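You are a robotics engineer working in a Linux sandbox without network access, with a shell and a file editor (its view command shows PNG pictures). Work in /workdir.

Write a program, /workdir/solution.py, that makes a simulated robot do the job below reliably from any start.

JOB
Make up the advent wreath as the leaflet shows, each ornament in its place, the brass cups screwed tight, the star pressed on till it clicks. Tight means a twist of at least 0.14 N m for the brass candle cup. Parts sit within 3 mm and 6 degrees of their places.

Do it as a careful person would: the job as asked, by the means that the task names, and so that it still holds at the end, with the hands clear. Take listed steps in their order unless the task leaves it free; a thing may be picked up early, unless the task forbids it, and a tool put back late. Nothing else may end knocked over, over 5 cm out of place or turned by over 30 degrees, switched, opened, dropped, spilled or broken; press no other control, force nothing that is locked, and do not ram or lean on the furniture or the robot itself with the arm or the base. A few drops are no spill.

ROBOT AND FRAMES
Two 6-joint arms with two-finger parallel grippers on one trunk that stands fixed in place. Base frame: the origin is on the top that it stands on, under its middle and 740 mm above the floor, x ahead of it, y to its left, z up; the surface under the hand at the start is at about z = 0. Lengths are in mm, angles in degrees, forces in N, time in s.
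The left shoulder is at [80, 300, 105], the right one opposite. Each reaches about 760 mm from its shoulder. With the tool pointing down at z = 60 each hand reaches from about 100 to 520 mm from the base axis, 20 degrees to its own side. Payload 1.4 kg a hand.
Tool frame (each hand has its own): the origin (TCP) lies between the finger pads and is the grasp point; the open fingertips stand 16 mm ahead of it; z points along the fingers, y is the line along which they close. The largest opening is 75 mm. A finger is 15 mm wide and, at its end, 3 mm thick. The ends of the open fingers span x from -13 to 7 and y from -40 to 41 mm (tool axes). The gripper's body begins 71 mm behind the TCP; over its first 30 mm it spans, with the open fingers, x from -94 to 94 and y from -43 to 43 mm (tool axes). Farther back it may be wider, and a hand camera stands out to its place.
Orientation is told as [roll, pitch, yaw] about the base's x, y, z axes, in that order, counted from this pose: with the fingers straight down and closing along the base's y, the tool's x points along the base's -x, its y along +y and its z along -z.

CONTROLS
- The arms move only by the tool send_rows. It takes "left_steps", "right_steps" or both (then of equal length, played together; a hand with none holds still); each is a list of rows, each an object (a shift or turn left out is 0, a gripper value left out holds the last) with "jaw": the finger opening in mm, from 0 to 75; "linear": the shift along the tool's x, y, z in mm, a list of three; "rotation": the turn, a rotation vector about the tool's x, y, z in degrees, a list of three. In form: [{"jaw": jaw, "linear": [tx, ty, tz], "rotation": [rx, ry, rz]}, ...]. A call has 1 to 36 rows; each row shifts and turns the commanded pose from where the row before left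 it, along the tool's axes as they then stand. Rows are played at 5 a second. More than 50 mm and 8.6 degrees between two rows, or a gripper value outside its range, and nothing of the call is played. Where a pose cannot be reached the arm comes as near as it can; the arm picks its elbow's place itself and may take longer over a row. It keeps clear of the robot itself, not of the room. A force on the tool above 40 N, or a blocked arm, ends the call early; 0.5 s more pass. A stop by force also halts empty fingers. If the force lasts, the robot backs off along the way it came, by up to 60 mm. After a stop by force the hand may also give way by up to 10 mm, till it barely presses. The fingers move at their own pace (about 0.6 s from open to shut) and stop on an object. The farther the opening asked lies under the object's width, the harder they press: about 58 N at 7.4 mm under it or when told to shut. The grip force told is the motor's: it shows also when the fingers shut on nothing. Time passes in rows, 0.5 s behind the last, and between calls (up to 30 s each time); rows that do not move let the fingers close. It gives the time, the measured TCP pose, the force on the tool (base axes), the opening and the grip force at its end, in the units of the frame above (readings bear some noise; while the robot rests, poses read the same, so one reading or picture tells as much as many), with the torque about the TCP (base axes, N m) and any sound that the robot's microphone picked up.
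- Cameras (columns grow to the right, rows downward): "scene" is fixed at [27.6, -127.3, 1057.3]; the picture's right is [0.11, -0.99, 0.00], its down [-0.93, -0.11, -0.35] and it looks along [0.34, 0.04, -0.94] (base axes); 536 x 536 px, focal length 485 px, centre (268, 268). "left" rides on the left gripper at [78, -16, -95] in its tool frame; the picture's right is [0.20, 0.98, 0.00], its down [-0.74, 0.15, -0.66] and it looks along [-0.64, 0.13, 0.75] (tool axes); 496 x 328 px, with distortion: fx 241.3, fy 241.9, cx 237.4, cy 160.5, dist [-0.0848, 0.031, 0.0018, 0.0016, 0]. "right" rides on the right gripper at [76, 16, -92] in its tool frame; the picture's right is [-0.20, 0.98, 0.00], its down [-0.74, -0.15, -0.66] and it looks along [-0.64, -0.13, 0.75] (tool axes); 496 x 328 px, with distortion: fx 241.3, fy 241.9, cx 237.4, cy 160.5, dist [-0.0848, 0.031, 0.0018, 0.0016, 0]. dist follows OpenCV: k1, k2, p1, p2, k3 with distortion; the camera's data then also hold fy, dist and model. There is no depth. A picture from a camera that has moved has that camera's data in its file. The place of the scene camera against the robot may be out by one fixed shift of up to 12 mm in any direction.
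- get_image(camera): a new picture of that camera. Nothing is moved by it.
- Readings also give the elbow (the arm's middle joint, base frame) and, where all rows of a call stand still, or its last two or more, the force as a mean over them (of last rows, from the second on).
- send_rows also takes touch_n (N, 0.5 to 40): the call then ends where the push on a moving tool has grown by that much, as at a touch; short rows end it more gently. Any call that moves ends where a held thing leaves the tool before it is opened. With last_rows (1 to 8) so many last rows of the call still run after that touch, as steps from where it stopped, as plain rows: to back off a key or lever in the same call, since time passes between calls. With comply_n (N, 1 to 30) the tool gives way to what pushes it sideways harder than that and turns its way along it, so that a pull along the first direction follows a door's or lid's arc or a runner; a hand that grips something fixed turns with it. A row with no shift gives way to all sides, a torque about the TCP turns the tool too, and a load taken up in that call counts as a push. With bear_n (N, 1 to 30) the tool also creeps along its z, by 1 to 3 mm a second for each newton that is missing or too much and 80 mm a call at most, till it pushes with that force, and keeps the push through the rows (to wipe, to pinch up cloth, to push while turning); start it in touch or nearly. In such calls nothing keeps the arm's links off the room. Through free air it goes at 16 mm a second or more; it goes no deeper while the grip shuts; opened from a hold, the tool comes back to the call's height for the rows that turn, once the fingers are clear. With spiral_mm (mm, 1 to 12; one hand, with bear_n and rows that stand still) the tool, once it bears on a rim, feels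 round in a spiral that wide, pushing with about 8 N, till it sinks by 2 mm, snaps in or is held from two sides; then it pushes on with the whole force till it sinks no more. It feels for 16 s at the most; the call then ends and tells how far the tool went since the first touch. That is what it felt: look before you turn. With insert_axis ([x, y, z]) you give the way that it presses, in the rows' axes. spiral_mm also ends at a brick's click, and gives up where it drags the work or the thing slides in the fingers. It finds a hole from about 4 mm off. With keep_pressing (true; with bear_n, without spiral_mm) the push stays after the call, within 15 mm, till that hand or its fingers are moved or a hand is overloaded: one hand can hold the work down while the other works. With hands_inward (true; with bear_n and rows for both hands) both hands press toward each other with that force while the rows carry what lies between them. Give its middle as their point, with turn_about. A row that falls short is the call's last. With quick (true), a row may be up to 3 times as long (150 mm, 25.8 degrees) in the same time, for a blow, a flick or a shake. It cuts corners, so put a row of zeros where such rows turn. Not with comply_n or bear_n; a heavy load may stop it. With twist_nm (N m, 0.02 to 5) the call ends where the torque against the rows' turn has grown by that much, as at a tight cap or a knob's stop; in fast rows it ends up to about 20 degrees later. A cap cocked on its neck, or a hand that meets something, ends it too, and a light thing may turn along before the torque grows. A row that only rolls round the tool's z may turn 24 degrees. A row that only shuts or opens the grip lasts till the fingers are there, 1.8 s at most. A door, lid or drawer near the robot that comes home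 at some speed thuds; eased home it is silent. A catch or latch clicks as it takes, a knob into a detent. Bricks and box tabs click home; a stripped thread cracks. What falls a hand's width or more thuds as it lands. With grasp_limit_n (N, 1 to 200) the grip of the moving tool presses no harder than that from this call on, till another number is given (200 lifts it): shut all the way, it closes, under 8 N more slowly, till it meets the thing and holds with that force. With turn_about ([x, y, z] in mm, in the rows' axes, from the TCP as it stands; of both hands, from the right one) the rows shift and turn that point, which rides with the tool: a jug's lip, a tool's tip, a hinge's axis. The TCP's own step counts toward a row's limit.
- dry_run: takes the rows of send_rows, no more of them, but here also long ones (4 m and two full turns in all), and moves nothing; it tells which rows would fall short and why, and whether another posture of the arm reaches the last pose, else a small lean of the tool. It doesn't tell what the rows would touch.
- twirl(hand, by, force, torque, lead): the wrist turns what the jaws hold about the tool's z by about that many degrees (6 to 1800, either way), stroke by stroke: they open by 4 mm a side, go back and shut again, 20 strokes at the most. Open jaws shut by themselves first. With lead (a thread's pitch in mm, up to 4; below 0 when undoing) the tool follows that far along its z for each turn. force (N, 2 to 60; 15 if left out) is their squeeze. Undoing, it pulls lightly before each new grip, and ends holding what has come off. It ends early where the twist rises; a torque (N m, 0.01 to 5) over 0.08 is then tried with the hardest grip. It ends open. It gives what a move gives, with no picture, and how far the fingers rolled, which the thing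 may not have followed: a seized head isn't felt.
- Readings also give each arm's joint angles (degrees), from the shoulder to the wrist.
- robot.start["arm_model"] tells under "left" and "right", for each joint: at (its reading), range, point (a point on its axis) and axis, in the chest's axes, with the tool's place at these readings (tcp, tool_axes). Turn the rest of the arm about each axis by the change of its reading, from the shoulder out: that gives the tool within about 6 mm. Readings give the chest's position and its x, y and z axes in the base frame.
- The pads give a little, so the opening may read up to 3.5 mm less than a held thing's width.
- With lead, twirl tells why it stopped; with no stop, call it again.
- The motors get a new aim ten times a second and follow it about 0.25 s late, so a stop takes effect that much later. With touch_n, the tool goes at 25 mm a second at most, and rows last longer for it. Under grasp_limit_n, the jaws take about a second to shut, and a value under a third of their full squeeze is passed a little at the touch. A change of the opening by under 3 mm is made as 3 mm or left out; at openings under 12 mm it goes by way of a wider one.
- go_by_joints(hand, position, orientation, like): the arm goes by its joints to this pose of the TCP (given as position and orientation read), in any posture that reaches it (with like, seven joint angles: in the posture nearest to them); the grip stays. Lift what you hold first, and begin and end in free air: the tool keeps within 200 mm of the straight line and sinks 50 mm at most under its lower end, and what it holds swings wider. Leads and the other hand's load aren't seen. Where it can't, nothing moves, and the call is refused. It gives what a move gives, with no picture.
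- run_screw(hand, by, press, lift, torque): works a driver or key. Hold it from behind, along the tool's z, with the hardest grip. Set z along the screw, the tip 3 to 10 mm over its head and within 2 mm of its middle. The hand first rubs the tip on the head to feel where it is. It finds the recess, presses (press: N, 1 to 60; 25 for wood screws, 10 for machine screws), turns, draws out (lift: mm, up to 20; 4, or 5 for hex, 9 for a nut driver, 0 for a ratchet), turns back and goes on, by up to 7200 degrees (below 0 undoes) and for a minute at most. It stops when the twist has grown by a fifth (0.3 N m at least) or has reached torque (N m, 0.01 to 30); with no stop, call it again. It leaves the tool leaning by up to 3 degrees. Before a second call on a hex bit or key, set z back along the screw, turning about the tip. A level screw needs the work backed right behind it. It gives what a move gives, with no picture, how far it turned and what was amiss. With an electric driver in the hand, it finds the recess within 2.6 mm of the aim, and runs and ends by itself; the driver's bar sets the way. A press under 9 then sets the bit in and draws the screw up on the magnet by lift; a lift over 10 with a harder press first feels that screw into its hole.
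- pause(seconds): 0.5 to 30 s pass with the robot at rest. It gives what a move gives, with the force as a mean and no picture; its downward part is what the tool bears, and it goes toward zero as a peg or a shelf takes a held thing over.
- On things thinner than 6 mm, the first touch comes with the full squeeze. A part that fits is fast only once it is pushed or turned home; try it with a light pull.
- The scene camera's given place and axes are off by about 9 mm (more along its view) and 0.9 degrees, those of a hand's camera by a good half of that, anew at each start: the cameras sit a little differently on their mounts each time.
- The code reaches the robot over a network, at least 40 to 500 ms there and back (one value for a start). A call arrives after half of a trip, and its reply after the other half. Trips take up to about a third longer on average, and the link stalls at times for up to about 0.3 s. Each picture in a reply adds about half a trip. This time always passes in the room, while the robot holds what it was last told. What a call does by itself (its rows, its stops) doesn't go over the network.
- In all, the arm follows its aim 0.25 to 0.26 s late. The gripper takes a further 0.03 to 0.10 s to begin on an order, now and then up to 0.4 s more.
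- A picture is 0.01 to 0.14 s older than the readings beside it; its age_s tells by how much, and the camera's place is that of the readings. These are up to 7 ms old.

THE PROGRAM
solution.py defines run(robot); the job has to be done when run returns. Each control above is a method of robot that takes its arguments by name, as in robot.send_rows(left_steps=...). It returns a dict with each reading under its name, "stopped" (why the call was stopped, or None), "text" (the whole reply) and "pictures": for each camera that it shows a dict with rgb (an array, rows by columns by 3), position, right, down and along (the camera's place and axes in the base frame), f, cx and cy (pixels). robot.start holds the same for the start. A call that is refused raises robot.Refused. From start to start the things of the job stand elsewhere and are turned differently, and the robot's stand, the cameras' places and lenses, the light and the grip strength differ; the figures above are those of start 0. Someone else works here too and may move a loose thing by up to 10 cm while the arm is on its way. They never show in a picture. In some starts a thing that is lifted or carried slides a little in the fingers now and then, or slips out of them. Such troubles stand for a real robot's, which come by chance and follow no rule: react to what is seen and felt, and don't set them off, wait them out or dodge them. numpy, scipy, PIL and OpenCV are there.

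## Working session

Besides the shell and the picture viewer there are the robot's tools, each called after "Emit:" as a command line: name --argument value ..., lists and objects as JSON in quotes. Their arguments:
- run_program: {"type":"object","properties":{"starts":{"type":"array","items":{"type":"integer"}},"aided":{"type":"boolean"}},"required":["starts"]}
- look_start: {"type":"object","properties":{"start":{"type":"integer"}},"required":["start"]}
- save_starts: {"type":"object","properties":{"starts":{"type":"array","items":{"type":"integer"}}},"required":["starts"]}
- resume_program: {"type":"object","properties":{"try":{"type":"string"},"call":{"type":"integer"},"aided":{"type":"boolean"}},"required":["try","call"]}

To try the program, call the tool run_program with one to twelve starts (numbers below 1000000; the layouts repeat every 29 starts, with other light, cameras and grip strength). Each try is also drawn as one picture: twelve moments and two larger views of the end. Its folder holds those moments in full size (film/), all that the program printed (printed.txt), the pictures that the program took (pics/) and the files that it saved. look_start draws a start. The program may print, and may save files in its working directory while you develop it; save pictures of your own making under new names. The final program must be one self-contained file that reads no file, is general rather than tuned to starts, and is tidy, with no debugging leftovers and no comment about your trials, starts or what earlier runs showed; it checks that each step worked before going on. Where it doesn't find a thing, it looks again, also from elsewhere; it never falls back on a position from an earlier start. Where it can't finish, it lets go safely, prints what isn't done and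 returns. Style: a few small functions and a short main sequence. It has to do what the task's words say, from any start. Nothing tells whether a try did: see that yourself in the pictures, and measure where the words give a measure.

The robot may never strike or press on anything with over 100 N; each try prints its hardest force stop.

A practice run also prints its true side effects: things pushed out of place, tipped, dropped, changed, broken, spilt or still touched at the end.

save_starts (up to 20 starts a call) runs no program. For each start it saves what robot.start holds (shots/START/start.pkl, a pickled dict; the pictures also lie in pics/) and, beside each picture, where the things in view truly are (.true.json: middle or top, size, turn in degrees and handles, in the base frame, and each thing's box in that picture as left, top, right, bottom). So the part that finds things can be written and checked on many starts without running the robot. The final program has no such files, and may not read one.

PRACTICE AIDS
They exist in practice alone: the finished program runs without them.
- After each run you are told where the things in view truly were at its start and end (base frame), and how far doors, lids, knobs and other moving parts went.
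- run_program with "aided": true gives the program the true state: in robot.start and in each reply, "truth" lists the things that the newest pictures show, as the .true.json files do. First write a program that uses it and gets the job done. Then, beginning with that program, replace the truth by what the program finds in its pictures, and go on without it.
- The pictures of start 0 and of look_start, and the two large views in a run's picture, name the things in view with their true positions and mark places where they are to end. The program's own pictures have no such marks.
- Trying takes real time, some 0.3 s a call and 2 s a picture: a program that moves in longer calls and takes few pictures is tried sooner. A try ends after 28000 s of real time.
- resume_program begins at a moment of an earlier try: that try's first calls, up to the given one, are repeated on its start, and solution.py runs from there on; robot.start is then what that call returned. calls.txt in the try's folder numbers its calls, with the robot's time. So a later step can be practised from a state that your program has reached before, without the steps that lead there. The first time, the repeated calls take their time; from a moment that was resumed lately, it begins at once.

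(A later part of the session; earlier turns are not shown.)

View /workdir/view/a.png

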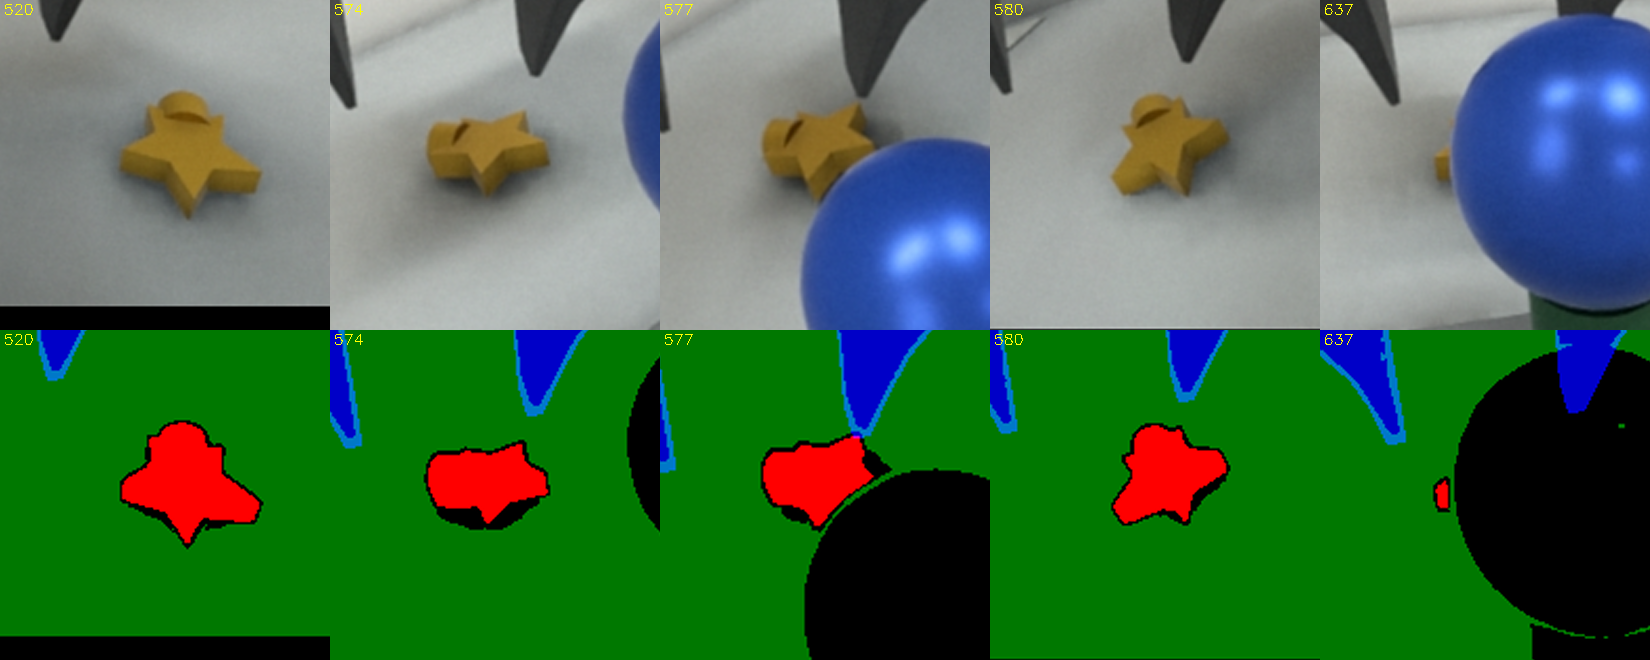

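```bash
cd /workdir; wc -l src/*.py; cat src/a_geometry.py src/b_arm.py
```

```text
  202 src/a_geometry.py
  180 src/b_arm.py
  127 src/c_wreath.py
  294 src/d_shapes.py
  149 src/e_plan.py
  171 src/f_site.py
  189 src/g_find.py
  249 src/h_grasp.py
  455 src/i_job.py
 2016 total
"""Makes up the advent wreath of the leaflet: cups, fir and star, picks, candles.

Lengths are in mm and angles in degrees. A pose is a pair (position, rotation matrix).
"""
import cmath
import collections
import contextlib
import copy
import itertools

import cv2
import numpy as np
from scipy import ndimage
from scipy.sparse.csgraph import dijkstra
from scipy.spatial import KDTree
from scipy.spatial.transform import Rotation

UP = np.array([0., 0., 1.])
LEVEL = np.eye(3)
CHANCE = np.random.default_rng(0)


class Trouble(Exception):
    """A step did not work out; the caller may look again and retry."""


# ---------------------------------------------------------------- geometry

def unit(v):
    v = np.asarray(v, float)
    return v / np.maximum(np.linalg.norm(v, axis=-1, keepdims=True), 1e-9)


def norm(v):
    return np.linalg.norm(v, axis=-1)


def spin(axis, degrees):
    """Rotation about the x, y or z axis (0, 1, 2); an array of angles gives a stack."""
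    a = np.radians(degrees)
    i, j = (axis + 1) % 3, (axis + 2) % 3
    R = np.zeros(np.shape(a) + (3, 3))
    R[..., axis, axis] = 1
    R[..., i, i] = R[..., j, j] = np.cos(a)
    R[..., j, i] = np.sin(a)
    R[..., i, j] = -np.sin(a)
    return R


def turn(vector):
    return cv2.Rodrigues(np.radians(np.asarray(vector, float)))[0]


def turn_of(R):
    return Rotation.from_matrix(R).as_rotvec(degrees=True)


def angle(a, b):
    return np.degrees(np.arccos(np.clip(unit(a) @ unit(b), -1, 1)))


def bearing(v):
    return np.degrees(np.arctan2(v[..., 1], v[..., 0]))


def wrap(degrees, period=360):
    return (degrees + period / 2) % period - period / 2


def swing(a, b):
    """The smallest rotation that takes direction a to direction b."""
    return turn(unit(np.cross(a, b) + [1e-12, 0, 0]) * angle(a, b))


def compose(a, b):
    return a[0] + (a[1] @ np.asarray(b[0])[..., None])[..., 0], a[1] @ b[1]


def put(pose, points):
    return points @ pose[1].T + pose[0]


def inverse(a):
    return -a[1].T @ a[0], a[1].T


def shifted(pose, by):
    return pose[0] + by, pose[1]


def blend(a, b, share):
    return a[0] + (b[0] - a[0]) * share, a[1] @ turn(turn_of(a[1].T @ b[1]) * share)


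def steps_between(a, b, shift, degrees):
    return int(np.ceil(max(norm(b[0] - a[0]) / shift, norm(turn_of(a[1].T @ b[1])) / degrees, 1)))


def tool_axes(yaw, lean=0., side=0.):
    """Fingers down, leaning forward (away from the hand's camera) by lean."""
    return spin(2, yaw) @ spin(1, -lean) @ spin(0, side) @ np.diag([-1., 1., -1.])


# ---------------------------------------------------------------- kinematics

JOINT_LOW = np.array([-120., -80., 25., -88., -88., -118.])
JOINT_HIGH = np.array([120., 110., 170., 88., 88., 118.])
WRIST_TO_TCP = np.array([44., 0., 166.3])


def links(base, q):
    """Elbow, wrist hinge, wrist centre and tool pose for joint angles q (or a stack of them)."""
    q = np.asarray(q, float)
    R = base[1] @ spin(2, q[..., 0])
    shoulder = base[0] + R @ [20., 0., 0.]
    R = R @ spin(1, q[..., 1])
    elbow = shoulder + R @ [0., 0., 264.]
    R = R @ spin(1, q[..., 2])
    hinge = elbow + R @ [-60., 0., 245.]
    R = R @ spin(1, q[..., 3])
    wrist = hinge + R @ [0., 0., 74.]
    R = R @ spin(0, q[..., 4]) @ spin(2, q[..., 5])
    return elbow, hinge, wrist, (wrist + R @ WRIST_TO_TCP, R)


def forward(base, q):
    return links(base, q)[3]


def levers(q):
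    """The lever, in metres, with which the hand's weight bends each joint."""
    elbow, hinge, wrist, (tcp, axes) = links((0 * UP, LEVEL), q)
    weight, across = tcp - axes @ [35., 0., 110.], spin(2, q[..., 0])
    roll_axes = (across @ spin(1, q[..., 1:4].sum(-1)))[..., 0], axes[..., 2]
    joints = zip((0, 0, elbow, hinge, wrist, wrist), (UP, *[across[..., 1]] * 3, *roll_axes))
    return np.stack([(np.cross(UP, weight - at) * axis).sum(-1) for at, axis in joints], -1) / 1000


def backward(base, pose):
    """Joint angles for a tool pose (or a stack); beyond reach the elbow comes out straighter than it can be."""
    pose = compose(inverse(base), pose)
    w = pose[0] - pose[1] @ WRIST_TO_TCP
    yaw = bearing(w)
    M = spin(2, -yaw) @ pose[1]
    side = -np.degrees(np.arcsin(np.clip(M[..., 1, 2], -1, 1)))
    pitch = (np.degrees(np.arctan2(M[..., 0, 2], M[..., 2, 2])) + 30) % 360 - 30
    roll = bearing((spin(0, -side) @ spin(1, -pitch) @ M)[..., 0])
    out = norm(w[..., :2]) - 20 - 74 * np.sin(np.radians(pitch))
    high = w[..., 2] - 74 * np.cos(np.radians(pitch))
    upper, fore = 264., np.hypot(60, 245)
    bend = np.arccos(np.clip((out ** 2 + high ** 2 - upper ** 2 - fore ** 2) / (2 * upper * fore), -1, 1))
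    shoulder = np.degrees(np.arctan2(out, high) - np.arctan2(fore * np.sin(bend), upper + fore * np.cos(bend)))
    elbow = np.degrees(bend + np.arctan2(60, 245))
    return np.stack([yaw, shoulder, elbow, pitch - shoulder - elbow, side, roll], -1)


def joint_room(q):
    """Degrees left to the nearest joint limit, or to where the wrist would stand over the shoulder."""
    out = np.sin(np.radians(np.cumsum(q[..., 1:4], -1) - [0, 13.8, 0])) @ [264, 252, 74] + 20
    return np.minimum(np.minimum(q - JOINT_LOW, JOINT_HIGH - q).min(axis=-1), (out - 50) / 4)


# ---------------------------------------------------------------- pictures

class View:
    """A hand camera's picture with the camera's pose."""

    def __init__(self, picture, pose):
        self.rgb = np.asarray(picture["rgb"])
        self.pose, self.masks = pose, None
        self.focal = np.array([picture["f"], picture.get("fy", picture["f"])])
        self.middle = np.array([picture["cx"], picture["cy"]]) - 0.5
        self.dist = np.array(picture.get("dist", np.zeros(5)), float)

    def project(self, points, pose=None):
        eye, R = pose or self.pose
        local = (points - eye[..., None, :]) @ R if eye.ndim > 1 else (points - eye) @ R
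        depth = np.maximum(local[..., 2], 1e-3)
        x, y = np.clip(local[..., 0] / depth, -2, 2), np.clip(local[..., 1] / depth, -2, 2)
        k1, k2, p1, p2, _ = self.dist
        r2 = x * x + y * y
        k = 1 + r2 * (k1 + r2 * k2)
        bent = [x * k + 2 * p1 * x * y + p2 * (r2 + 2 * x * x), y * k + p1 * (r2 + 2 * y * y) + 2 * p2 * x * y]
        return np.stack(bent, -1) * self.focal + self.middle

    def rays(self, pixels):
        flat = (np.asarray(pixels, float) - self.middle) / self.focal
        flat = cv2.undistortPoints(flat.reshape(-1, 1, 2), np.eye(3), self.dist).reshape(-1, 2)
        return unit(np.c_[flat, np.ones(len(flat))]) @ self.pose[1].T

    def on_level(self, pixels, z):
        rays = self.rays(pixels)
        return self.pose[0] + rays * ((z - self.pose[0][2]) / np.minimum(rays[:, 2], -1e-3))[:, None]

    def shows(self, pixels, margin=0):
        size = np.array(self.rgb.shape[1::-1])
        return np.all((pixels >= margin) & (pixels <= size - 1 - margin), axis=-1)

    def sees(self, pixels, margin=0):
        """Which pixels lie in the picture and are not covered by the gripper."""
        column, row = np.moveaxis(np.clip(pixels.round().astype(int), 0, np.array(self.rgb.shape[1::-1]) - 1), -1, 0)
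        return self.shows(pixels, margin) & (self.covered[row, column] == 0)
from a_geometry import *
from hook import say, keep  #DEV
# ---------------------------------------------------------------- the arms

DEAD_BAND = np.array([0.21, 0.48, 0.50, 0.35, 0.36, 0.31])   # command minus reading in a moving joint
BACKLASH = np.array([0.14, 0., 0., 0., 0.06, 0.06])          # reading minus true angle in a moving joint
STIFFNESS = np.radians([80., 80., 80., 10., 10., 10.])       # N m per degree
HOME = np.array([0., -12., 88., 76., 0., 0.])
FINGER = np.array([(16.5, -3, 3), (-1, -16, 5), (-13, -25.5, 7.5), (-49, -55, 23), (-71, -76, 24)])   # z, front x, thickness


def nominal_mount(sign):
    along = unit([-0.643, 0.133 * sign, 0.754])
    right = unit(np.cross([0, 0, 1], along)) * -1
    return np.array([78., -16. * sign, -94.7]), np.c_[right, np.cross(along, right), along]


def hand_mask(view, mount, jaw):
    """Where the gripper covers its own camera's picture."""
    pieces = [list(itertools.product((-94, 8), (-50, 50), (-63, -90)))]
    pieces += [[(x, side * (jaw / 2 + y), z) for z, front, thick in ends for x in (front, 6.5) for y in (0, thick)]
               for side in (-1, 1) for ends in zip(FINGER, FINGER[1:])]
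    mask = np.zeros(view.rgb.shape[:2], np.uint8)
    for corners in pieces:
        cv2.fillConvexPoly(mask, cv2.convexHull(view.project(np.array(corners), mount).round().astype(np.int32)), 1)
    return cv2.dilate(mask, np.ones((3, 3)))


class Arm:
    """One arm, moved in true poses: its readings are corrected by calibrated base, joint offsets and flex."""

    def __init__(self, robot, side):
        self.robot, self.side = robot, side
        self.sign = 1 if side == "left" else -1
        self.base = self.read_base = np.array([60., 300. * self.sign, 105.]), LEVEL
        self.offsets, self.flex = np.zeros((2, 6))
        self.sag = np.zeros(6)
        self.lag = np.zeros(6)
        self.mount = nominal_mount(self.sign)
        self.tips = None
        self.load = self.grip = self.held = None   # the part in the hand, how it is gripped, its pose in the tool's frame
        self.sounds, self.free_height = "", 0.
        self.mishaps = []   # postures in which a step went wrong
        self.read_q = None
        self.take(robot.start)
        self.command = forward(self.read_base, self.read_q)

    def take(self, reply):
        roll, pitch, yaw = reply[self.side + "_orientation"]
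        pose = np.array(reply[self.side + "_position"], float), tool_axes(yaw, -pitch, roll)
        q = backward(self.read_base, pose)
        if self.read_q is not None:
            self.lag = np.clip(self.lag + q - self.read_q, -BACKLASH, BACKLASH)
        self.read_q = q
        self.width = reply[self.side + "_grip_width"]
        self.twist = reply[self.side + "_ft_torque"][2]
        self.sounds += str(reply.get("heard") or "")
        self.reply = reply

    def error(self, q):
        return self.offsets + self.flex * levers(q)

    @property
    def root(self):
        return self.base[0]

    @property
    def q(self):
        return self.read_q - self.lag + self.error(self.read_q)

    @property
    def pose(self):
        return forward(self.base, self.q)

    @property
    def parked(self):
        return norm(self.q - HOME) < 5

    def joints(self, pose):
        return backward(self.base, pose)

    def room(self, q):
        """Degrees left to the nearest joint limit."""
        return np.minimum(joint_room(q - self.offsets), joint_room(q) + 2)

    def send(self, rows, **options):
        """Plays rows and keeps track of the commanded pose. Tells whether they ran to their end."""
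        try:
            self.take(self.robot.send_rows(**{self.side + "_steps": rows}, **options))
        except self.robot.Refused as refusal:
            raise Trouble(f"the {self.side} arm refused: {refusal}")
        whole = not (self.reply["stopped"] or "out of reach" in self.reply["text"])
        for row in rows:
            self.command = compose(self.command, (row.get("linear", np.zeros(3)), turn(row.get("rotation", [0, 0, 0]))))
        if not whole or "bear_n" in options or "comply_n" in options:
            self.command = forward(self.read_base, self.read_q)
        return whole

    def rows(self, commands):
        """Rows that take the command through these joint angles, rounded as the robot rounds them."""
        rows, command = [], self.command
        for pose in zip(*forward(self.read_base, np.clip(commands, JOINT_LOW + 0.3, JOINT_HIGH - 0.3))):
            for left in range(steps_between(command, pose, 48, 8.4), 0, -1):
                shift, rotation = compose(inverse(command), blend(command, pose, 1 / left))
                rows.append({"linear": shift.round(1).tolist(), "rotation": turn_of(rotation).round(2).tolist()})
                command = compose(command, (rows[-1]["linear"], turn(rows[-1]["rotation"])))
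        return rows

    def follow(self, path, jaw=None, still=0, free=True, **options):
        """Runs through true joint angles, leading each joint by its friction's dead band."""
        path = np.vstack([self.q, path])
        slack, lag, commands = backward(self.read_base, self.command) - self.sag - self.read_q, self.lag, []
        for before, q in zip(path, path[1:]):
            slack = np.clip(slack + 4 * (q - before), -DEAD_BAND, DEAD_BAND)
            lag = np.clip(lag + 2 * (q - before), -BACKLASH, BACKLASH)
            commands.append(q - self.error(q - self.offsets) + lag + slack + self.sag)
        rows = self.rows(commands) + [{}] * still
        if jaw is not None:
            rows[0]["jaw"] = float(jaw)
        if not all(self.send(rows[first:first + 36], **options) for first in range(0, len(rows), 36)):
            return False
        if free:
            self.sag += 0.25 * np.clip(path[-1] - self.q, -1.5, 1.5)
        return True

    def line(self, goal, step=20., start=None):
        """Joint angles along the straight way to a pose."""
        start = start or self.pose
        count = steps_between(start, goal, step, 6)
        return np.array([self.joints(blend(start, goal, i / count)) for i in range(1, count + 1)])

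    def sweep(self, start, goal):
        """Joint angles along the even way between two postures, in steps that fit a row."""
        for count in itertools.count(1):
            path = np.linspace(start, goal, count + 1)
            places, turns = forward(self.base, path)
            cosine = (np.einsum("nij,nij->n", turns[1:], turns[:-1]) - 1) / 2
            if norm(np.diff(places, axis=0)).max() < 32 and cosine.min() > np.cos(np.radians(6.5)):
                return path[1:]

    def run_up(self, goal, rise=8.):
        """Joint angles that go up and come down to a pose with every joint sliding: small steps only stick."""
        q = self.joints(goal)
        start = self.joints(shifted(goal, rise * UP)) + [0.4, 0, 0, 0, 0.6, 0.6]
        return np.vstack([self.sweep(self.q, start), np.linspace(start, q, 4)])

    def settle(self, goal, within=1., tries=3):
        for _ in range(tries):
            if norm((goal[0] - self.pose[0]) * [1, 1, 0.4]) < within:
                break
            self.run(self.run_up(goal))

    def move(self, goal, step=8., **options):
        """Moves straight."""
        path = self.line(goal, step)
        if self.room(path).min() < 0:
            raise Trouble(f"the {self.side} arm cannot reach there")
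        self.run(path, **options)

    def run(self, path, **options):
        if not self.follow(path, **options):
            raise Trouble(f"the {self.side} arm did not arrive: {self.reply['stopped'] or 'out of reach'}")

    def push(self, pose, newtons):
        """Bears down at a pose, by aiming the soft joints past it."""
        q = self.joints(pose)
        sink = (pose[0][2] - forward(self.base, q + 0.01 * np.eye(6))[0][:, 2]) / 1000 / np.radians(0.01)
        self.follow(np.linspace(self.q, q + sink * newtons / STIFFNESS, 5)[1:], still=1, free=False)

    def set_jaw(self, width, force=None):
        options = {"grasp_limit_n": force} if force else {}
        self.send([{"jaw": float(width)}, {}], **options)

    def look(self):
        picture = self.robot.get_image(camera=self.side)["pictures"][self.side]
        view = View(picture, compose(self.pose, self.mount))
        view.arm, view.joints, view.covered = self, self.read_q - self.lag, hand_mask(view, self.mount, self.width)
        view.width = self.width; keep(view, self.robot)  #DEV
        self.blind = view
        return view
```

```bash
cd /workdir; cat src/d_shapes.py
```

```text
from c_wreath import *
# ---------------------------------------------------------------- shapes and colours of the parts


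def lathe(*rings):
    """Corner points of a convex body of revolution, from (height, radius) pairs."""
    around = spin(2, np.arange(0, 360, 15.))[:, :, 0]
    return np.vstack([around * radius + height * UP for height, radius in rings])


def ball(height, radius):
    return lathe(*[(height + radius * np.sin(a), radius * np.cos(a)) for a in np.radians(np.arange(-90, 91, 15))])


def block(x, y, z):
    return np.array(list(itertools.product(x, y, z)), float)


def star_points(height, outer, inner, half):
    """The five arms of the star, which stands in the x-z plane."""
    outline = [spin(1, 36. * k) @ (UP * (inner if k % 2 else outer)) + height * UP for k in range(10)]
    arms = [[outline[k - 1], outline[k], outline[k + 1], outline[(k + 5) % 10]] for k in range(0, 10, 2)]
    return [np.vstack([np.array(arm) + [0, y, 0] for y in (-half, half)]) for arm in arms]


STEM = [("wood", lathe((0, 3), (1, 4), (17.6, 4)), 0), ("green", lathe((17.6, 8), (25.6, 8)), 0)]
# Each part is a list of convex pieces: colour, corner points above the part's foot, roughness.
SHAPES = {
    "cup": [("gold", lathe((0, 12), (9, 12)), 0), ("gold", lathe((9, 19), (10.2, 19)), 0),
            ("gold", lathe((10.2, 13.5), (29.7, 13.3), (30, 13)), 0)],
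    "candle": [("red", lathe((0, 10.5), (92, 10.5), (101, 1)), 0)],
    "fir": [("wood", lathe((0, 4.5), (1, 5.5), (17.6, 5.5)), 0), ("wood", lathe((17.6, 10.7), (28, 10.7)), 0),
            ("green", lathe((28.2, 22), (30.2, 23), (48, 12.6)), 0), ("green", lathe((48, 17.8), (50, 17.8), (67.5, 9.9)), 0),
            ("green", lathe((67.5, 12.8), (69.5, 12.8), (87.3, 6.9)), 0), ("green", lathe((87.3, 7.9), (106, 6.5)), 0),
            ("wood", lathe((106, 2.5), (113, 2.5), (114, 1.5)), 0)],
    "star": [("gold", lathe((0, 7), (10, 7)), 0)] + [("gold", arm, 0) for arm in star_points(18, 17.5, 8.5, 4)],
    "blue": STEM + [("blue", ball(41, 15), 0)],
    "gold": STEM + [("gold", ball(41, 15), 0)],
    "cone": STEM + [("cone", lathe((24, 9), (30, 15), (38, 16), (46, 12)), 2), ("snow", lathe((49, 12), (55, 11), (61, 5)), 0)],
    "rose": STEM + [("pink", lathe((26, 7), (33, 11.5)), 2), ("pink", lathe((33, 11.5), (39, 17.5), (45, 14.5), (48, 8)), 2)],
    "candle board": [("grey", block((-85, 85), (-110, 110), (0, 8)), 0), ("grey", block((16, 64), (-100, 100), (8, 26)), 0)],
    "trimmings board": [("grey", block((-85, 85), (-110, 110), (0, 8)), 0), ("grey", block((-56, -24), (-100, 100), (8, 26)), 0),
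                        ("grey", block((19, 61), (19, 61), (8, 26)), 0), ("grey", block((38, 42), (-42, -38), (8, 15)), 0)],
}
BOARD_HOLES = {"candle board": block([40], (-75, -25, 25, 75), [26]),
               "trimmings board": np.vstack([block([-40], (-75, -25, 25, 75), [26]), [40, 40, 26]])}
REACHES = (8, 6, 4, 3, 2, 1.5, 1.5)   # how far from a silhouette its edges are sought, round by round
# How many there are; main colour; height of the middle; the tilts at which it can rest, and those at which it may be let go.
Kind = collections.namedtuple("Kind", "count colour core tilts stable")
KINDS = {
    "cup": Kind(4, "gold", 15, (0, 30, 52, 106, 180), (0, 30, 106)),
    "candle": Kind(4, "red", 50, (0, 90), (0, 90)),
    "fir": Kind(1, "green", 50, (0, 103), (103,)),
    "star": Kind(1, "gold", 17, (0, 97), (97,)),
    "blue": Kind(1, "blue", 41, (0, 73), (73,)),
    "gold": Kind(1, "gold", 41, (0, 73), (73,)),
    "cone": Kind(1, "cone", 38, (0, 73), (73,)),
    "rose": Kind(1, "pink", 39, (0, 73), (73,)),
}


class Part:
    """A thing of the job. Its pose is that of its foot; below floor it is sunk in a hole."""

    def __init__(self, kind, pose, floor=-99.):
        self.kind, self.pose, self.floor = kind, pose, floor
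        self.shape = SHAPES[kind]
        self.score = 1.   # how well it explained the pictures in which it was found
        self.seat = None   # on the wreath
        self.turned, self.fast = 0, False   # how far it has been screwed in; whether it is screwed or pressed tight

    @property
    def core(self):
        return put(self.pose, KINDS[self.kind].core * UP)

    @property
    def tilt(self):
        return angle(self.pose[1][:, 2], UP)

    def at(self, pose):
        return Part(self.kind, pose, self.floor)


def lowest(part):
    return min(put(part.pose, points)[:, 2].min() for _, points, _ in part.shape)


def grown(mask, by):
    return cv2.dilate(mask.astype(np.uint8), cv2.getStructuringElement(cv2.MORPH_ELLIPSE, (2 * by + 1,) * 2)) > 0


def cone_mask(brown, brightness):
    """The pine cone's body shows as brown specks among dark ones."""
    specks = brown & (cv2.blur(brown.astype(np.float32), (9, 9)) > 0.08)
    body = grown(grown(specks, 5) & (brown | (brightness < 0.16)), 1) & (brightness < 0.36)
    return cv2.morphologyEx(body.astype(np.uint8), cv2.MORPH_CLOSE, np.ones((3, 3))) > 0


def glints(rgb, gold):
    """Small burnt-out patches that adjoin brass."""
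    patches, _ = ndimage.label((rgb[..., 0] > 247) & (rgb[..., 1] > 235))
    small = [i for i, box in enumerate(ndimage.find_objects(patches), 1) if max(patches[box].shape) < 90]
    return np.isin(patches, np.intersect1d(small, patches[grown(gold, 1)]))


def colour_masks(view):
    """Where each of the parts' colours shows in a view; "plain" is where bright ground shows."""
    if view.masks is None:
        rgb = view.rgb.astype(np.float32)
        high, low = rgb.max(2), rgb.min(2)
        greys = rgb[(high - low < 0.22 * high) & (high > 90) & (high < 250)]
        view.balance = np.float32(0.6 / (np.median(greys, axis=0) if len(greys) else np.full(3, 150)))
        hue, sat, val = cv2.split(cv2.cvtColor(cv2.GaussianBlur(rgb * view.balance, (0, 0), 0.6), cv2.COLOR_RGB2HSV))
        hue = wrap(hue - 120) + 120
        warm = (hue > 17) & (hue < 58)
        brass = grown(ndimage.binary_opening(warm & (sat > 0.52) & (val > 0.24), iterations=1), 12)
        view.masks = masks = {
            "gold": brass & warm & ((sat > 0.52) & (val > 0.05) | (val > 0.88) & (sat > 0.2)),
            "red": (hue > -12) & (hue < 8) & (sat > 0.4) & (sat * val > 0.05),
            "pink": (hue > -35) & (hue < -4) & (sat > 0.22) & (sat < 0.62) & (val > 0.1),
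            "blue": (hue > 205) & (hue < 245) & (sat > 0.42) & (sat * val > 0.045),
            "green": (hue > 95) & (hue < 170) & (sat > 0.25) & (val > 0.06),
        }
        masks["gold"] |= glints(rgb, masks["gold"])
        coloured = grown(ndimage.binary_opening(np.any(list(masks.values()), axis=0)), 2)
        free = ~coloured & (view.covered == 0)
        masks["cone"] = free & cone_mask(free & (hue > -10) & (hue < 38) & (sat > 0.2) & (val < 0.28), val)
        masks["wood"] = warm & (sat > 0.2) & (sat < 0.62) & (val > 0.15)
        masks["plain"] = ~np.any(list(masks.values()), axis=0) & (val > 0.3)
    return view.masks


def hulls(view, part):
    """For each piece above the floor: colour, roughness, and its outline's corners in the room and in the picture."""
    for colour, points, rough in part.shape:
        points = put(part.pose, points)
        if points[:, 2].max() > part.floor + 1:
            points[:, 2] = np.maximum(points[:, 2], part.floor)
            pixels = view.project(points)
            corners = cv2.convexHull(pixels.astype(np.float32), returnPoints=False)[:, 0]
            yield colour, rough, points[corners], pixels[corners]


def paint(canvas, pixels, value=1):
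    cv2.fillConvexPoly(canvas, (pixels * 8).round().astype(np.int32), value, cv2.LINE_8, 3)


def scale_at(view, point):
    return view.focal[0] / max((point - view.pose[0]) @ view.pose[1][:, 2], 30)


def unhidden(view, part, others):
    """The view, with what other parts hide of this part or blur with it counted as covered."""
    colour_masks(view)
    hidden = np.zeros_like(view.covered)
    sight, foot = part.core - view.pose[0], max(part.floor, lowest(part))
    for other in others:
        if other is not part and angle(other.core - view.pose[0], sight) < 45:
            alike = KINDS[other.kind].colour == KINDS[part.kind].colour
            if alike or norm((other.core - view.pose[0])[:2]) < norm(sight[:2]) + 15:
                for _, _, _, pixels in hulls(view, other if alike else Part(other.kind, other.pose, max(other.floor, foot))):
                    paint(hidden, pixels)
    view = copy.copy(view)
    view.covered = view.covered | grown(hidden, 2)
    return view


def outward(pixels):
    sides = np.roll(pixels, -1, axis=0) - pixels
    return unit(np.c_[sides[:, 1], -sides[:, 0]]), norm(sides)


def outline(view, part):
    """Evenly spread points of each piece's silhouette: colour, roughness, points, pixels and outward normals."""
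    pieces = list(hulls(view, part))
    sides = [outward(piece[3]) for piece in pieces]
    for i, ((colour, rough, points, _), (normals, lengths)) in enumerate(zip(pieces, sides)):
        ends = np.cumsum(lengths)
        along = np.linspace(0, ends[-1], int(np.clip(ends[-1] / 1.5, 8, 150)), endpoint=False)
        side = np.minimum(np.searchsorted(ends, along, side="right"), len(ends) - 1)
        share = (1 - (ends[side] - along) / np.maximum(lengths[side], 1e-6))[:, None]
        spots = points[side] * (1 - share) + np.roll(points, -1, axis=0)[side] * share
        at = view.project(spots)
        free = view.sees(at, 4) & (spots[:, 2] > part.floor + 1.5)
        for j, (other, (other_normals, _)) in enumerate(zip(pieces, sides)):
            if j != i:
                free &= ((at + normals[side]) @ other_normals.T - (other[3] * other_normals).sum(1)).max(1) > 0.5
        if free.any() and colour != "snow":
            yield colour, rough, spots[free], at[free], normals[side][free]


def sample(image, pixels):
    pixels = pixels.astype(np.float32)
    return cv2.remap(image, pixels[..., 0], pixels[..., 1], cv2.INTER_LINEAR, borderMode=cv2.BORDER_REPLICATE)


def find_edges(view, colour, pixels, normals, reach):
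    """How far along each normal the colour ends, to a fraction of a pixel; NaN where it is not seen to."""
    steps = np.arange(-reach - 2, reach + 2.1, 1.)
    inside = sample(colour_masks(view)[colour].view(np.uint8), pixels[:, None] + normals[:, None] * steps[:, None]) > 0
    ends = inside[:, :-3] & inside[:, 1:-2] & ~inside[:, 2:-1] & ~inside[:, 3:]
    places = steps[1:-2] + 0.5
    shift = places[np.where(ends, abs(places), 99).argmin(1)]
    line = pixels[:, None] + normals[:, None] * (shift[:, None] + np.arange(-2.75, 3, 0.5))[..., None]
    good = ends.any(1) & view.sees(line[:, 2:-2], 1).all(1)
    if colour != "cone":
        colours = sample(view.rgb, line) * view.balance
        good &= norm(colours[:, :2].mean(1) - colours[:, -2:].mean(1)) > 0.14
        colours **= 2.2
        contrast = colours[:, :2].mean(1) - colours[:, -2:].mean(1)
        share = np.einsum("nkc,nc->nk", colours - colours[:, -2:].mean(1, keepdims=True), contrast)
        share = np.clip((share / np.maximum(norm(contrast) ** 2, 1e-6)[:, None] - 0.5) * 1.6 + 0.5, 0, 1)
        shift += share.sum(1) * 0.5 - 3
    return np.where(good, shift, np.nan)


def edge_points(view, part, reach):
    """Silhouette points with the edges found within reach (mm) of them: points, pixels, normals, spreads."""
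    found = [np.zeros((0, 8))]
    scale = scale_at(view, part.core)
    for colour, rough, points, pixels, normals in outline(view, part):
        shift = find_edges(view, colour, pixels, normals, max(2, round(max(reach, 2 * rough) * scale)))
        spread = np.full(len(points), 0.9 + rough * scale * np.sqrt(len(points) / 3 + 4))
        found.append(np.c_[points, pixels + normals * shift[:, None], normals, spread][~np.isnan(shift)])
    return np.split(np.vstack(found), [3, 5, 7], axis=1)


def edge_misses(view, part, reach):
    """A function that tells how badly the part's silhouette lies on the edges, for a motion of part or camera."""
    points, pixels, normals, spread = edge_points(view, part, reach)
    points, slack = put(inverse(part.pose), points), max(reach * scale_at(view, part.core), 2)

    def gaps(pose, camera):
        return ((view.project(put(pose, points), camera) - pixels) * normals).sum(1)

    weights = min(1, 3 / slack) / np.hypot(spread[:, 0], gaps(part.pose, view.pose) * 2 / slack)
    return lambda pose=part.pose, camera=view.pose: without_bloom(gaps(pose, camera), weights)


def refine(misses, poses, pivots):
    """One Gauss-Newton step on some poses, each turning about its pivot; misses(*poses) gives the residuals."""
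    def moved(steps):
        return [compose((pivot + step[:3], turn(step[3:])), shifted(pose, -pivot))
                for pose, pivot, step in zip(poses, pivots, steps.reshape(-1, 6))]

    now, steps = misses(*poses), np.eye(6 * len(poses))
    slopes = np.stack([(misses(*moved(step)) - now) / 0.01 for step in steps * 0.01], 1)
    return moved(-np.linalg.solve(slopes.T @ slopes + 1e-3 * steps, slopes.T @ now))


def fit_part(views, part, prior, reaches=REACHES):
    """The part, moved until its silhouette lies on the edges in the views."""
    for reach in reaches:
        edges = [edge_misses(view, part, reach) for view in views]
        part = part.at(*refine(lambda at: np.concatenate([prior(at)] + [misses(at) for misses in edges]), [part.pose], [part.core]))
    return part


def without_bloom(gaps, weights, bloom=0.25):
    """Weighted gaps, less the share that an outline seen a little too fat or thin accounts for."""
    total = weights @ weights + 1e-9
    return weights * (gaps - (1 - 1 / np.sqrt(1 + total * bloom ** 2)) * (weights ** 2 @ gaps) / total)


def near_pose(pose, shift, tilt, twist=30., about=0.):
    """A prior that holds a pose near this one, at a point of its axis; shift may differ by axis."""
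    def prior(at):
        return np.r_[(put(at, about * UP) - put(pose, about * UP)) / shift, turn_of(pose[1].T @ at[1]) / [tilt, tilt, twist]]
    return prior


def likeness(views, part, enough=0.45):
    """From 0 to 1, how well the part at its pose explains the colours there and next to it, if enough of it shows."""
    right = wrong = 0.
    shown = []
    for view in views:
        masks, scale = colour_masks(view), scale_at(view, part.core)
        pieces = sorted(hulls(view, part), key=lambda piece: -norm(piece[2].mean(0) - view.pose[0]))
        rim = int(5 * scale) + 1
        corners = np.vstack([piece[3] for piece in pieces])
        low = np.clip(corners.min(0).astype(int) - rim, 0, view.rgb.shape[1::-1])
        high = np.clip(corners.max(0).astype(int) + rim + 2, 0, view.rgb.shape[1::-1])
        if (high > low).all():
            box = np.s_[low[1]:high[1], low[0]:high[0]]
            body, free = np.zeros((high - low)[::-1], np.uint8), view.covered[box] == 0
            for piece in pieces:
                paint(body, piece[3] - low, 1 + (piece[0] == "snow"))
            own, inside = masks[KINDS[part.kind].colour][box] & free, body == 1
            fitting = np.any([masks[colour][box] for colour in {piece[0] for piece in pieces} - {"snow"}], axis=0)
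            right += (inside & fitting & free).sum() / scale
            beside = (own & grown(body, rim) & ~inside).sum() - (own & (body == 2)).sum() / 2
            wrong += ((inside & masks["plain"][box] & free).sum() + beside) / scale
            shown.append((inside & own).sum() / max(inside.sum(), 1))
    return right / (right + wrong + 1) * min(1, sum(shown) / min(len(views), 2.5) / enough) if shown else 0.
```

```bash
cd /workdir; cat src/h_grasp.py
```

```text
from g_find import *
# ---------------------------------------------------------------- measuring against the wreath

# Height of each kind's foot at the mouth of its seat, and at home in it.
DEPTHS = {"cup": (41, 38), "candle": (64, 45), "star": (130.4, 123.4)} | dict.fromkeys(
    ("fir", "blue", "gold", "cone", "rose"), (WREATH_TOP, 16.4))


def seated(site, kind, seat):
    """A part as it stands when it has been put in a seat."""
    mouth, home = DEPTHS[kind]
    return Part(kind, compose(site.wreath, (SEATS[seat] + (home - WREATH_TOP) * UP, LEVEL)),
                -99. if kind in ("cup", "star") else mouth)


def mark_misses(site, view, marks, reach):
    """A function that tells how badly a camera pose puts the wreath's free holes and studs on the marks found."""
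    points = put(site.wreath, MARKS)
    apart = norm(view.project(points)[:, None] - marks[:, :2]) + 999 * (IS_STUD[:, None] != (marks[:, 2] > 0.25))
    near = apart.min(1, initial=999) < [reach * scale_at(view, point) + 1 for point in points]
    near &= view.sees(view.project(points)) & ~np.isin(range(9), [part.seat for part in site.parts])
    pixels = marks[apart[near].argmin(1), :2] if near.any() else np.zeros((0, 2))
    view.landmarks = near.sum()
    return lambda camera: (view.project(points[near], camera) - pixels).ravel() / (0.15 * reach)


def measure(site, views, parts, prior):
    """Fits the views to the wreath and the cups fixed on it, and with them the parts; prior(cameras, poses) holds those.

    Each view keeps as its fix the motion that takes places on the wreath to where its arm finds them.
    """
    raw, marks = [view.pose for view in views], [find_marks(view.rgb) for view in views]
    cups = [part for part in site.parts if part.kind == "cup" and part.fast and part not in parts]
    steady = near_pose(site.wreath, [2.5, 2.5, 1.5], 0.5, 1)
    for reach in REACHES:
        fixed = [[mark_misses(site, view, found, reach)] + [edge_misses(unhidden(view, cup, site.parts), cup, reach)
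                                                            for cup in cups] for view, found in zip(views, marks)]
        loose = [[edge_misses(unhidden(view, part, site.parts), part, reach) for part in parts] for view in views]

        def misses(*poses):
            cameras, places = poses[:len(views)], poses[len(views):]
            out = [prior(cameras, places)]
            for camera, before, landmarks, edges in zip(cameras, raw, fixed, loose):
                out += [steady(compose(compose(before, inverse(camera)), site.wreath))]
                out += [term(camera=camera) for term in landmarks] + [term(at, camera) for term, at in zip(edges, places)]
            return np.concatenate(out)

        poses = refine(misses, [thing.pose for thing in views + parts],
                       [site.wreath[0]] * len(views) + [part.core for part in parts])
        for thing, pose in zip(views + parts, poses):
            thing.pose = pose
    for view, before in zip(views, raw):
        view.fix = compose(before, inverse(view.pose))


def shows_well(site, views, part):
    shows_well.last = likeness([unhidden(view, part, site.parts) for view in views], part, 0.2)  #DEV
    return likeness([unhidden(view, part, site.parts) for view in views], part, 0.2) > 0.5


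def in_fingers(held, grip):
    """A prior for a part's pose in the tool's frame: it can slide and pivot only along the pads."""
    pad = put(inverse(held), grip.depth * UP)
    return lambda at: np.r_[(put(at, pad) - put(held, pad)) / [2, 0.6, 2], turn_of(at[1] @ held[1].T) / [1.5, 3, 1.5]]


def load_in_view(site, arm, view):
    """The held part's pose in the tool's frame as the hand's camera shows it, and whether it has slipped far."""
    part, tool, pad = arm.load, arm.pose, arm.grip.depth * UP
    part.pose = compose(tool, arm.held)
    views, down = [unhidden(view, part, site.parts)], unit(-tool[1][2] * [1, 0, 1])

    def fitted(held):
        prior = in_fingers(held, arm.grip)
        return fit_part(views, part.at(compose(tool, held)), lambda at: prior(compose(inverse(tool), at)))

    def purity(pose):
        return likeness(views, part.at(pose), 0.12)

    slips = {(slide, pivot): compose((pad + slide * down, spin(1, pivot)), shifted(arm.held, -pad))
             for slide in range(-8, 29, 4) for pivot in range(-45, 46, 15) if slide > 4 or slide < -4 or pivot}
    slip = max(slips, key=lambda slip: purity(compose(tool, slips[slip])) - abs(slip[1]) / 200)
    near, far = fitted(arm.held), fitted(slips[slip])
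    slipped = purity(far.pose) > max(purity(near.pose) + 0.06 + abs(slip[1]) / 300, 0.5)
    if slipped: site.note("  SLIP", slip, round(purity(near.pose), 2), round(purity(far.pose), 2))  #DEV
    return compose(inverse(tool), (far if slipped else near).pose), slipped


def watch_post(site, arm, point, homely):
    """A posture from which the free arm sees a point from the side of the one that works there, or None."""
    worker = site.other(arm)
    postures, cameras = viewpoints(arm, point[None], 170, 400, 8000)
    sights, own = cameras[0] - point, compose(worker.pose, worker.mount)[0] - point
    worth = norm(np.cross(unit(sights), unit(own))) - norm(sights) / 500 - abs(unit(sights)[:, 2] - 0.55)
    worth -= homely * norm(postures - HOME) / 150
    hand = carried(np.vstack([finger_balls(worker.width), body_balls(worker.sign)]), worker.pose)
    blocks = site.things() + [solid((at[:3], LEVEL), (0, 0, at[3]), at[3]) for at in hand[::2]]
    clear = clearance(strung(point + 30 * unit(sights), cameras[0], 25, 0), np.array(blocks)) > 8
    postures, worth = postures[clear], worth[clear]
    gaps = site.gap(arm, 75)(postures) if clear.any() else np.zeros(1)
    return postures[np.argmax(worth + np.minimum(gaps, 50) / 120 - 9 * (gaps < TRAVEL_GAP))] if gaps.max() > TRAVEL_GAP else None


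def watch(site, arm, point):
    """Sends the free arm to watch a point. Tells whether it got there."""
    for homely in (0, 0.5, 1, 2):
        if (post := watch_post(site, arm, point, homely)) is not None:
            try:
                site.travel(arm, post, 75)
                return True
            except Trouble as trouble:
                site.note("  no watch", trouble)  #DEV
                site.park(arm)
    return False


def side_view(arm, worker):
    """The free arm's view, in which the working hand counts as covering things."""
    view = arm.look()
    view.covered |= grown(hand_mask(view, compose(inverse(worker.pose), view.pose), worker.width), 2)
    return view


# ---------------------------------------------------------------- choosing a grip

# Height on the part; depth on the pads; opening; force; the part's width; the lift that clears the part; the best lean;
# turns about the part's axis that give the same grip; slant about the star's middle, to another pair of its points.
ANY_TURN = tuple(range(0, 360, 10))
Grip = collections.namedtuple("Grip", "height depth opening force width rise lean turns slant", defaults=(ANY_TURN, 0))
STAR_FACES = Grip(20, 8, 28, 45, 7, 32, 15, (0, 180))
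GRIPS = {
    "cup": [Grip(26.5, 6, 46, 40, 26, 30, 12), Grip(22, 10, 46, 40, 26, 30, 12), Grip(4.5, 11.5, 44, 30, 23.5, 30, 12)],
    "candle": [Grip(70, 9, 40, 30, 20, 45, 24), Grip(55, 9, 40, 30, 20, 45, 24)],
    "fir": [Grip(97, 6, 38, 30, 19.5, 38, 24), Grip(96, 11.5, 36, 40, 16, 38, 24), Grip(66, 6, 52, 30, 30, 45, 24)],
    "star": [STAR_FACES] + [Grip(23.6, 12.5, 48, 30, 33, 30, 24, (90, 270), slant) for slant in (0, 72, 144)],
    "blue": [Grip(41, 6, 48, 30, 29, 38, 33)],
    "gold": [Grip(41, 6, 48, 30, 29, 38, 33)],
    "cone": [Grip(39, 6, 52, 25, 30.5, 40, 39)],
    "rose": [Grip(39, 6, 56, 10, 34.5, 38, 33)],
}
LEANS = np.arange(-180, 180, 6.)
LOOSE = 12.   # how far the fingers open to let go
Way = collections.namedtuple("Way", "worth spare part arm grip hold")


def holds(grip, leans, turns):
    """Tool poses in a part's frame, by lean and turn."""
    axes = tool_axes(0, np.asarray(leans, float)[..., None])
    slanted = compose((18 * UP, spin(0, grip.slant)), ((grip.height - 18) * UP - axes @ [0, 0, grip.depth], axes))
    return compose((0 * UP, spin(2, np.asarray(turns, float))), slanted)


def ease(site, arm, part, grip, tools, jaw):
    """How many mm the arm has to spare, up to 20, at each of these tool poses on a part and above them.

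    It is less where the hand's camera cannot see the part's lower end, and where something went wrong before.
    """
    rises = np.multiply.outer([0, 0.5, 1], grip.rise * UP).reshape(3, *[1] * (tools[0].ndim - 1), 3)
    postures, upward = arm.joints(shifted(tools, rises)), tools[1][..., 2, :]
    room, lean = arm.room(postures).min(0), np.degrees(np.arctan2(-upward[..., 0], -upward[..., 2]))
    spare = np.minimum(2 * room, 20 - 0.14 * abs(lean - grip.lean))
    usable = (room > 0) & (abs(lean) < 100) & (abs(upward[..., 1]) < 0.6)
    if usable.any():
        tools = tools[0][usable], tools[1][usable]
        gaps = site.gap(arm, jaw, part)(postures[:, usable]).min(0)
        own = clearance(carried(body_balls(arm.sign), tools), np.array(part_solids(part))) + 5
        lower_end = put(part.pose, (max(part.floor - part.pose[0][2], 0) + 10) * UP)
        sights = strung(lower_end + 0 * tools[0], compose(tools, arm.mount)[0], 16, 0)[:, 3:]
        in_view = 9 + 1.5 * np.clip(clearance(sights, np.array(site.things([part]))), 0, 8)
        spare[usable] = np.min([spare[usable], gaps, own, in_view], axis=0)
    for posture in arm.mishaps:
        spare -= np.maximum(spare - 2, 0) * 0.5 * np.exp(-(norm(postures[0] - posture) / 35) ** 2)
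    return np.where(usable, spare + 0.01 * room, -99)


def turns_at(place, grip):
    return ANY_TURN if place.tilt < 1 else grip.turns


def chances(site, part, leaving=False):
    """The ease of every hold, by arm and grip, for taking a part or for leaving it there at any turn."""
    table = {}
    for arm, grip in itertools.product(site.arms, GRIPS[part.kind]):
        turns, jaw = (turns_at(part, grip), grip.width + LOOSE) if leaving else (grip.turns, grip.opening)
        table[arm, grip] = ease(site, arm, part, grip, compose(part.pose, holds(grip, LEANS, turns)), jaw)
    return table


def best_way(part, here, there):
    """The hold that suits best both where a part is and where it is to go."""
    ways = []
    for arm, grip in here:
        taking, leaving = here[arm, grip], there[arm, grip].max(1, keepdims=True)
        leaving = np.minimum(leaving, np.maximum(ndimage.minimum_filter1d(leaving, 3, axis=0) + 5, 3))
        spare = np.minimum(taking, leaving)
        worth = np.where(spare > 4, spare + 0.2 * (taking + leaving) - 2 * GRIPS[part.kind].index(grip), spare - 20)
        lean, turned = np.unravel_index(worth.argmax(), worth.shape)
        hold = [x[0] for x in holds(grip, LEANS[lean], [grip.turns[turned]])]
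        ways.append(Way(worth.max(), spare[lean, turned], part, arm, grip, hold))
    return max(ways, key=lambda way: way.worth)


def free_spots(site, count):
    """Clear places on the table, well apart from each other and not far from the robot."""
    cells = table_cells(site, 20) * [1, 1, 0]
    cells = cells[(abs(cells - site.middle)[:, 1] < 470) & (cells[:, 0] > 110)]
    solids = np.array(site.room() + site.ground()[1:] + site.things() + [rod(a.root * [1, 1, 0], a.root, 130) for a in site.arms])
    clear = clearance(np.c_[cells, 0 * cells[:, 0]][:, None] + [0, 0, 6, 0], solids)
    worth = np.minimum(clear, 75) - 0.15 * abs(np.min([norm(cells - arm.root) for arm in site.arms], axis=0) - 340)
    for _ in range(count):
        best = worth.argmax()
        yield cells[best], clear[best]
        worth[norm(cells - cells[best]) < 90] = -999


def resting_places(site, kind):
    """Poses in which a part can be put down for a while, spot by spot."""
    for spot, clear in free_spots(site, 10):
        if clear > 0.6 * KINDS[kind].core + 25:
            for tilt in KINDS[kind].stable:
                for heading in range(0, 360, 30 if tilt > 40 else 120 if tilt else 360):
                    yield resting(kind, tilt, heading, spot, 0)


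def at_rest(place):
    """A part as it comes to rest on the table when it is let go. One that leans only a little rights itself."""
    if place.tilt < 40:
        return resting(place.kind, 0, bearing(place.pose[1][:, 0]), place.pose[0], 0)
    return place.at(shifted(place.pose, -lowest(place) * UP))


def plan_way(site, parts, goal):
    """The way to take one of the parts, and where to: the goal or, if that is awkward, a place to take it anew."""
    there, heres = chances(site, goal, True), [chances(site, part) for part in parts]
    direct = max((best_way(part, here, there) for part, here in zip(parts, heres)), key=lambda way: way.worth)
    if direct.spare > 6:
        return direct, goal
    plans = [(direct.spare + 2, direct, goal)]
    for place in resting_places(site, goal.kind):
        if max(plan[0] for plan in plans) > max(12 - len(plans) / 6, 3):
            break
        between = chances(site, place)
        onward = best_way(place, chances(site, at_rest(place)) if 1 < place.tilt < 40 else between, there)
        way = max((best_way(part, here, between) for part, here in zip(parts, heres)), key=lambda way: way.worth)
        plans.append((min(way.spare, onward.spare - 2) + 0.05 * onward.worth, way, place))
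    _, way, place = max(plans, key=lambda plan: plan[0] - 999 * (plan[1].spare < 1))
    if way.spare < 1:
        raise Trouble(f"no hand can get at the {goal.kind}")
    return way, place
```

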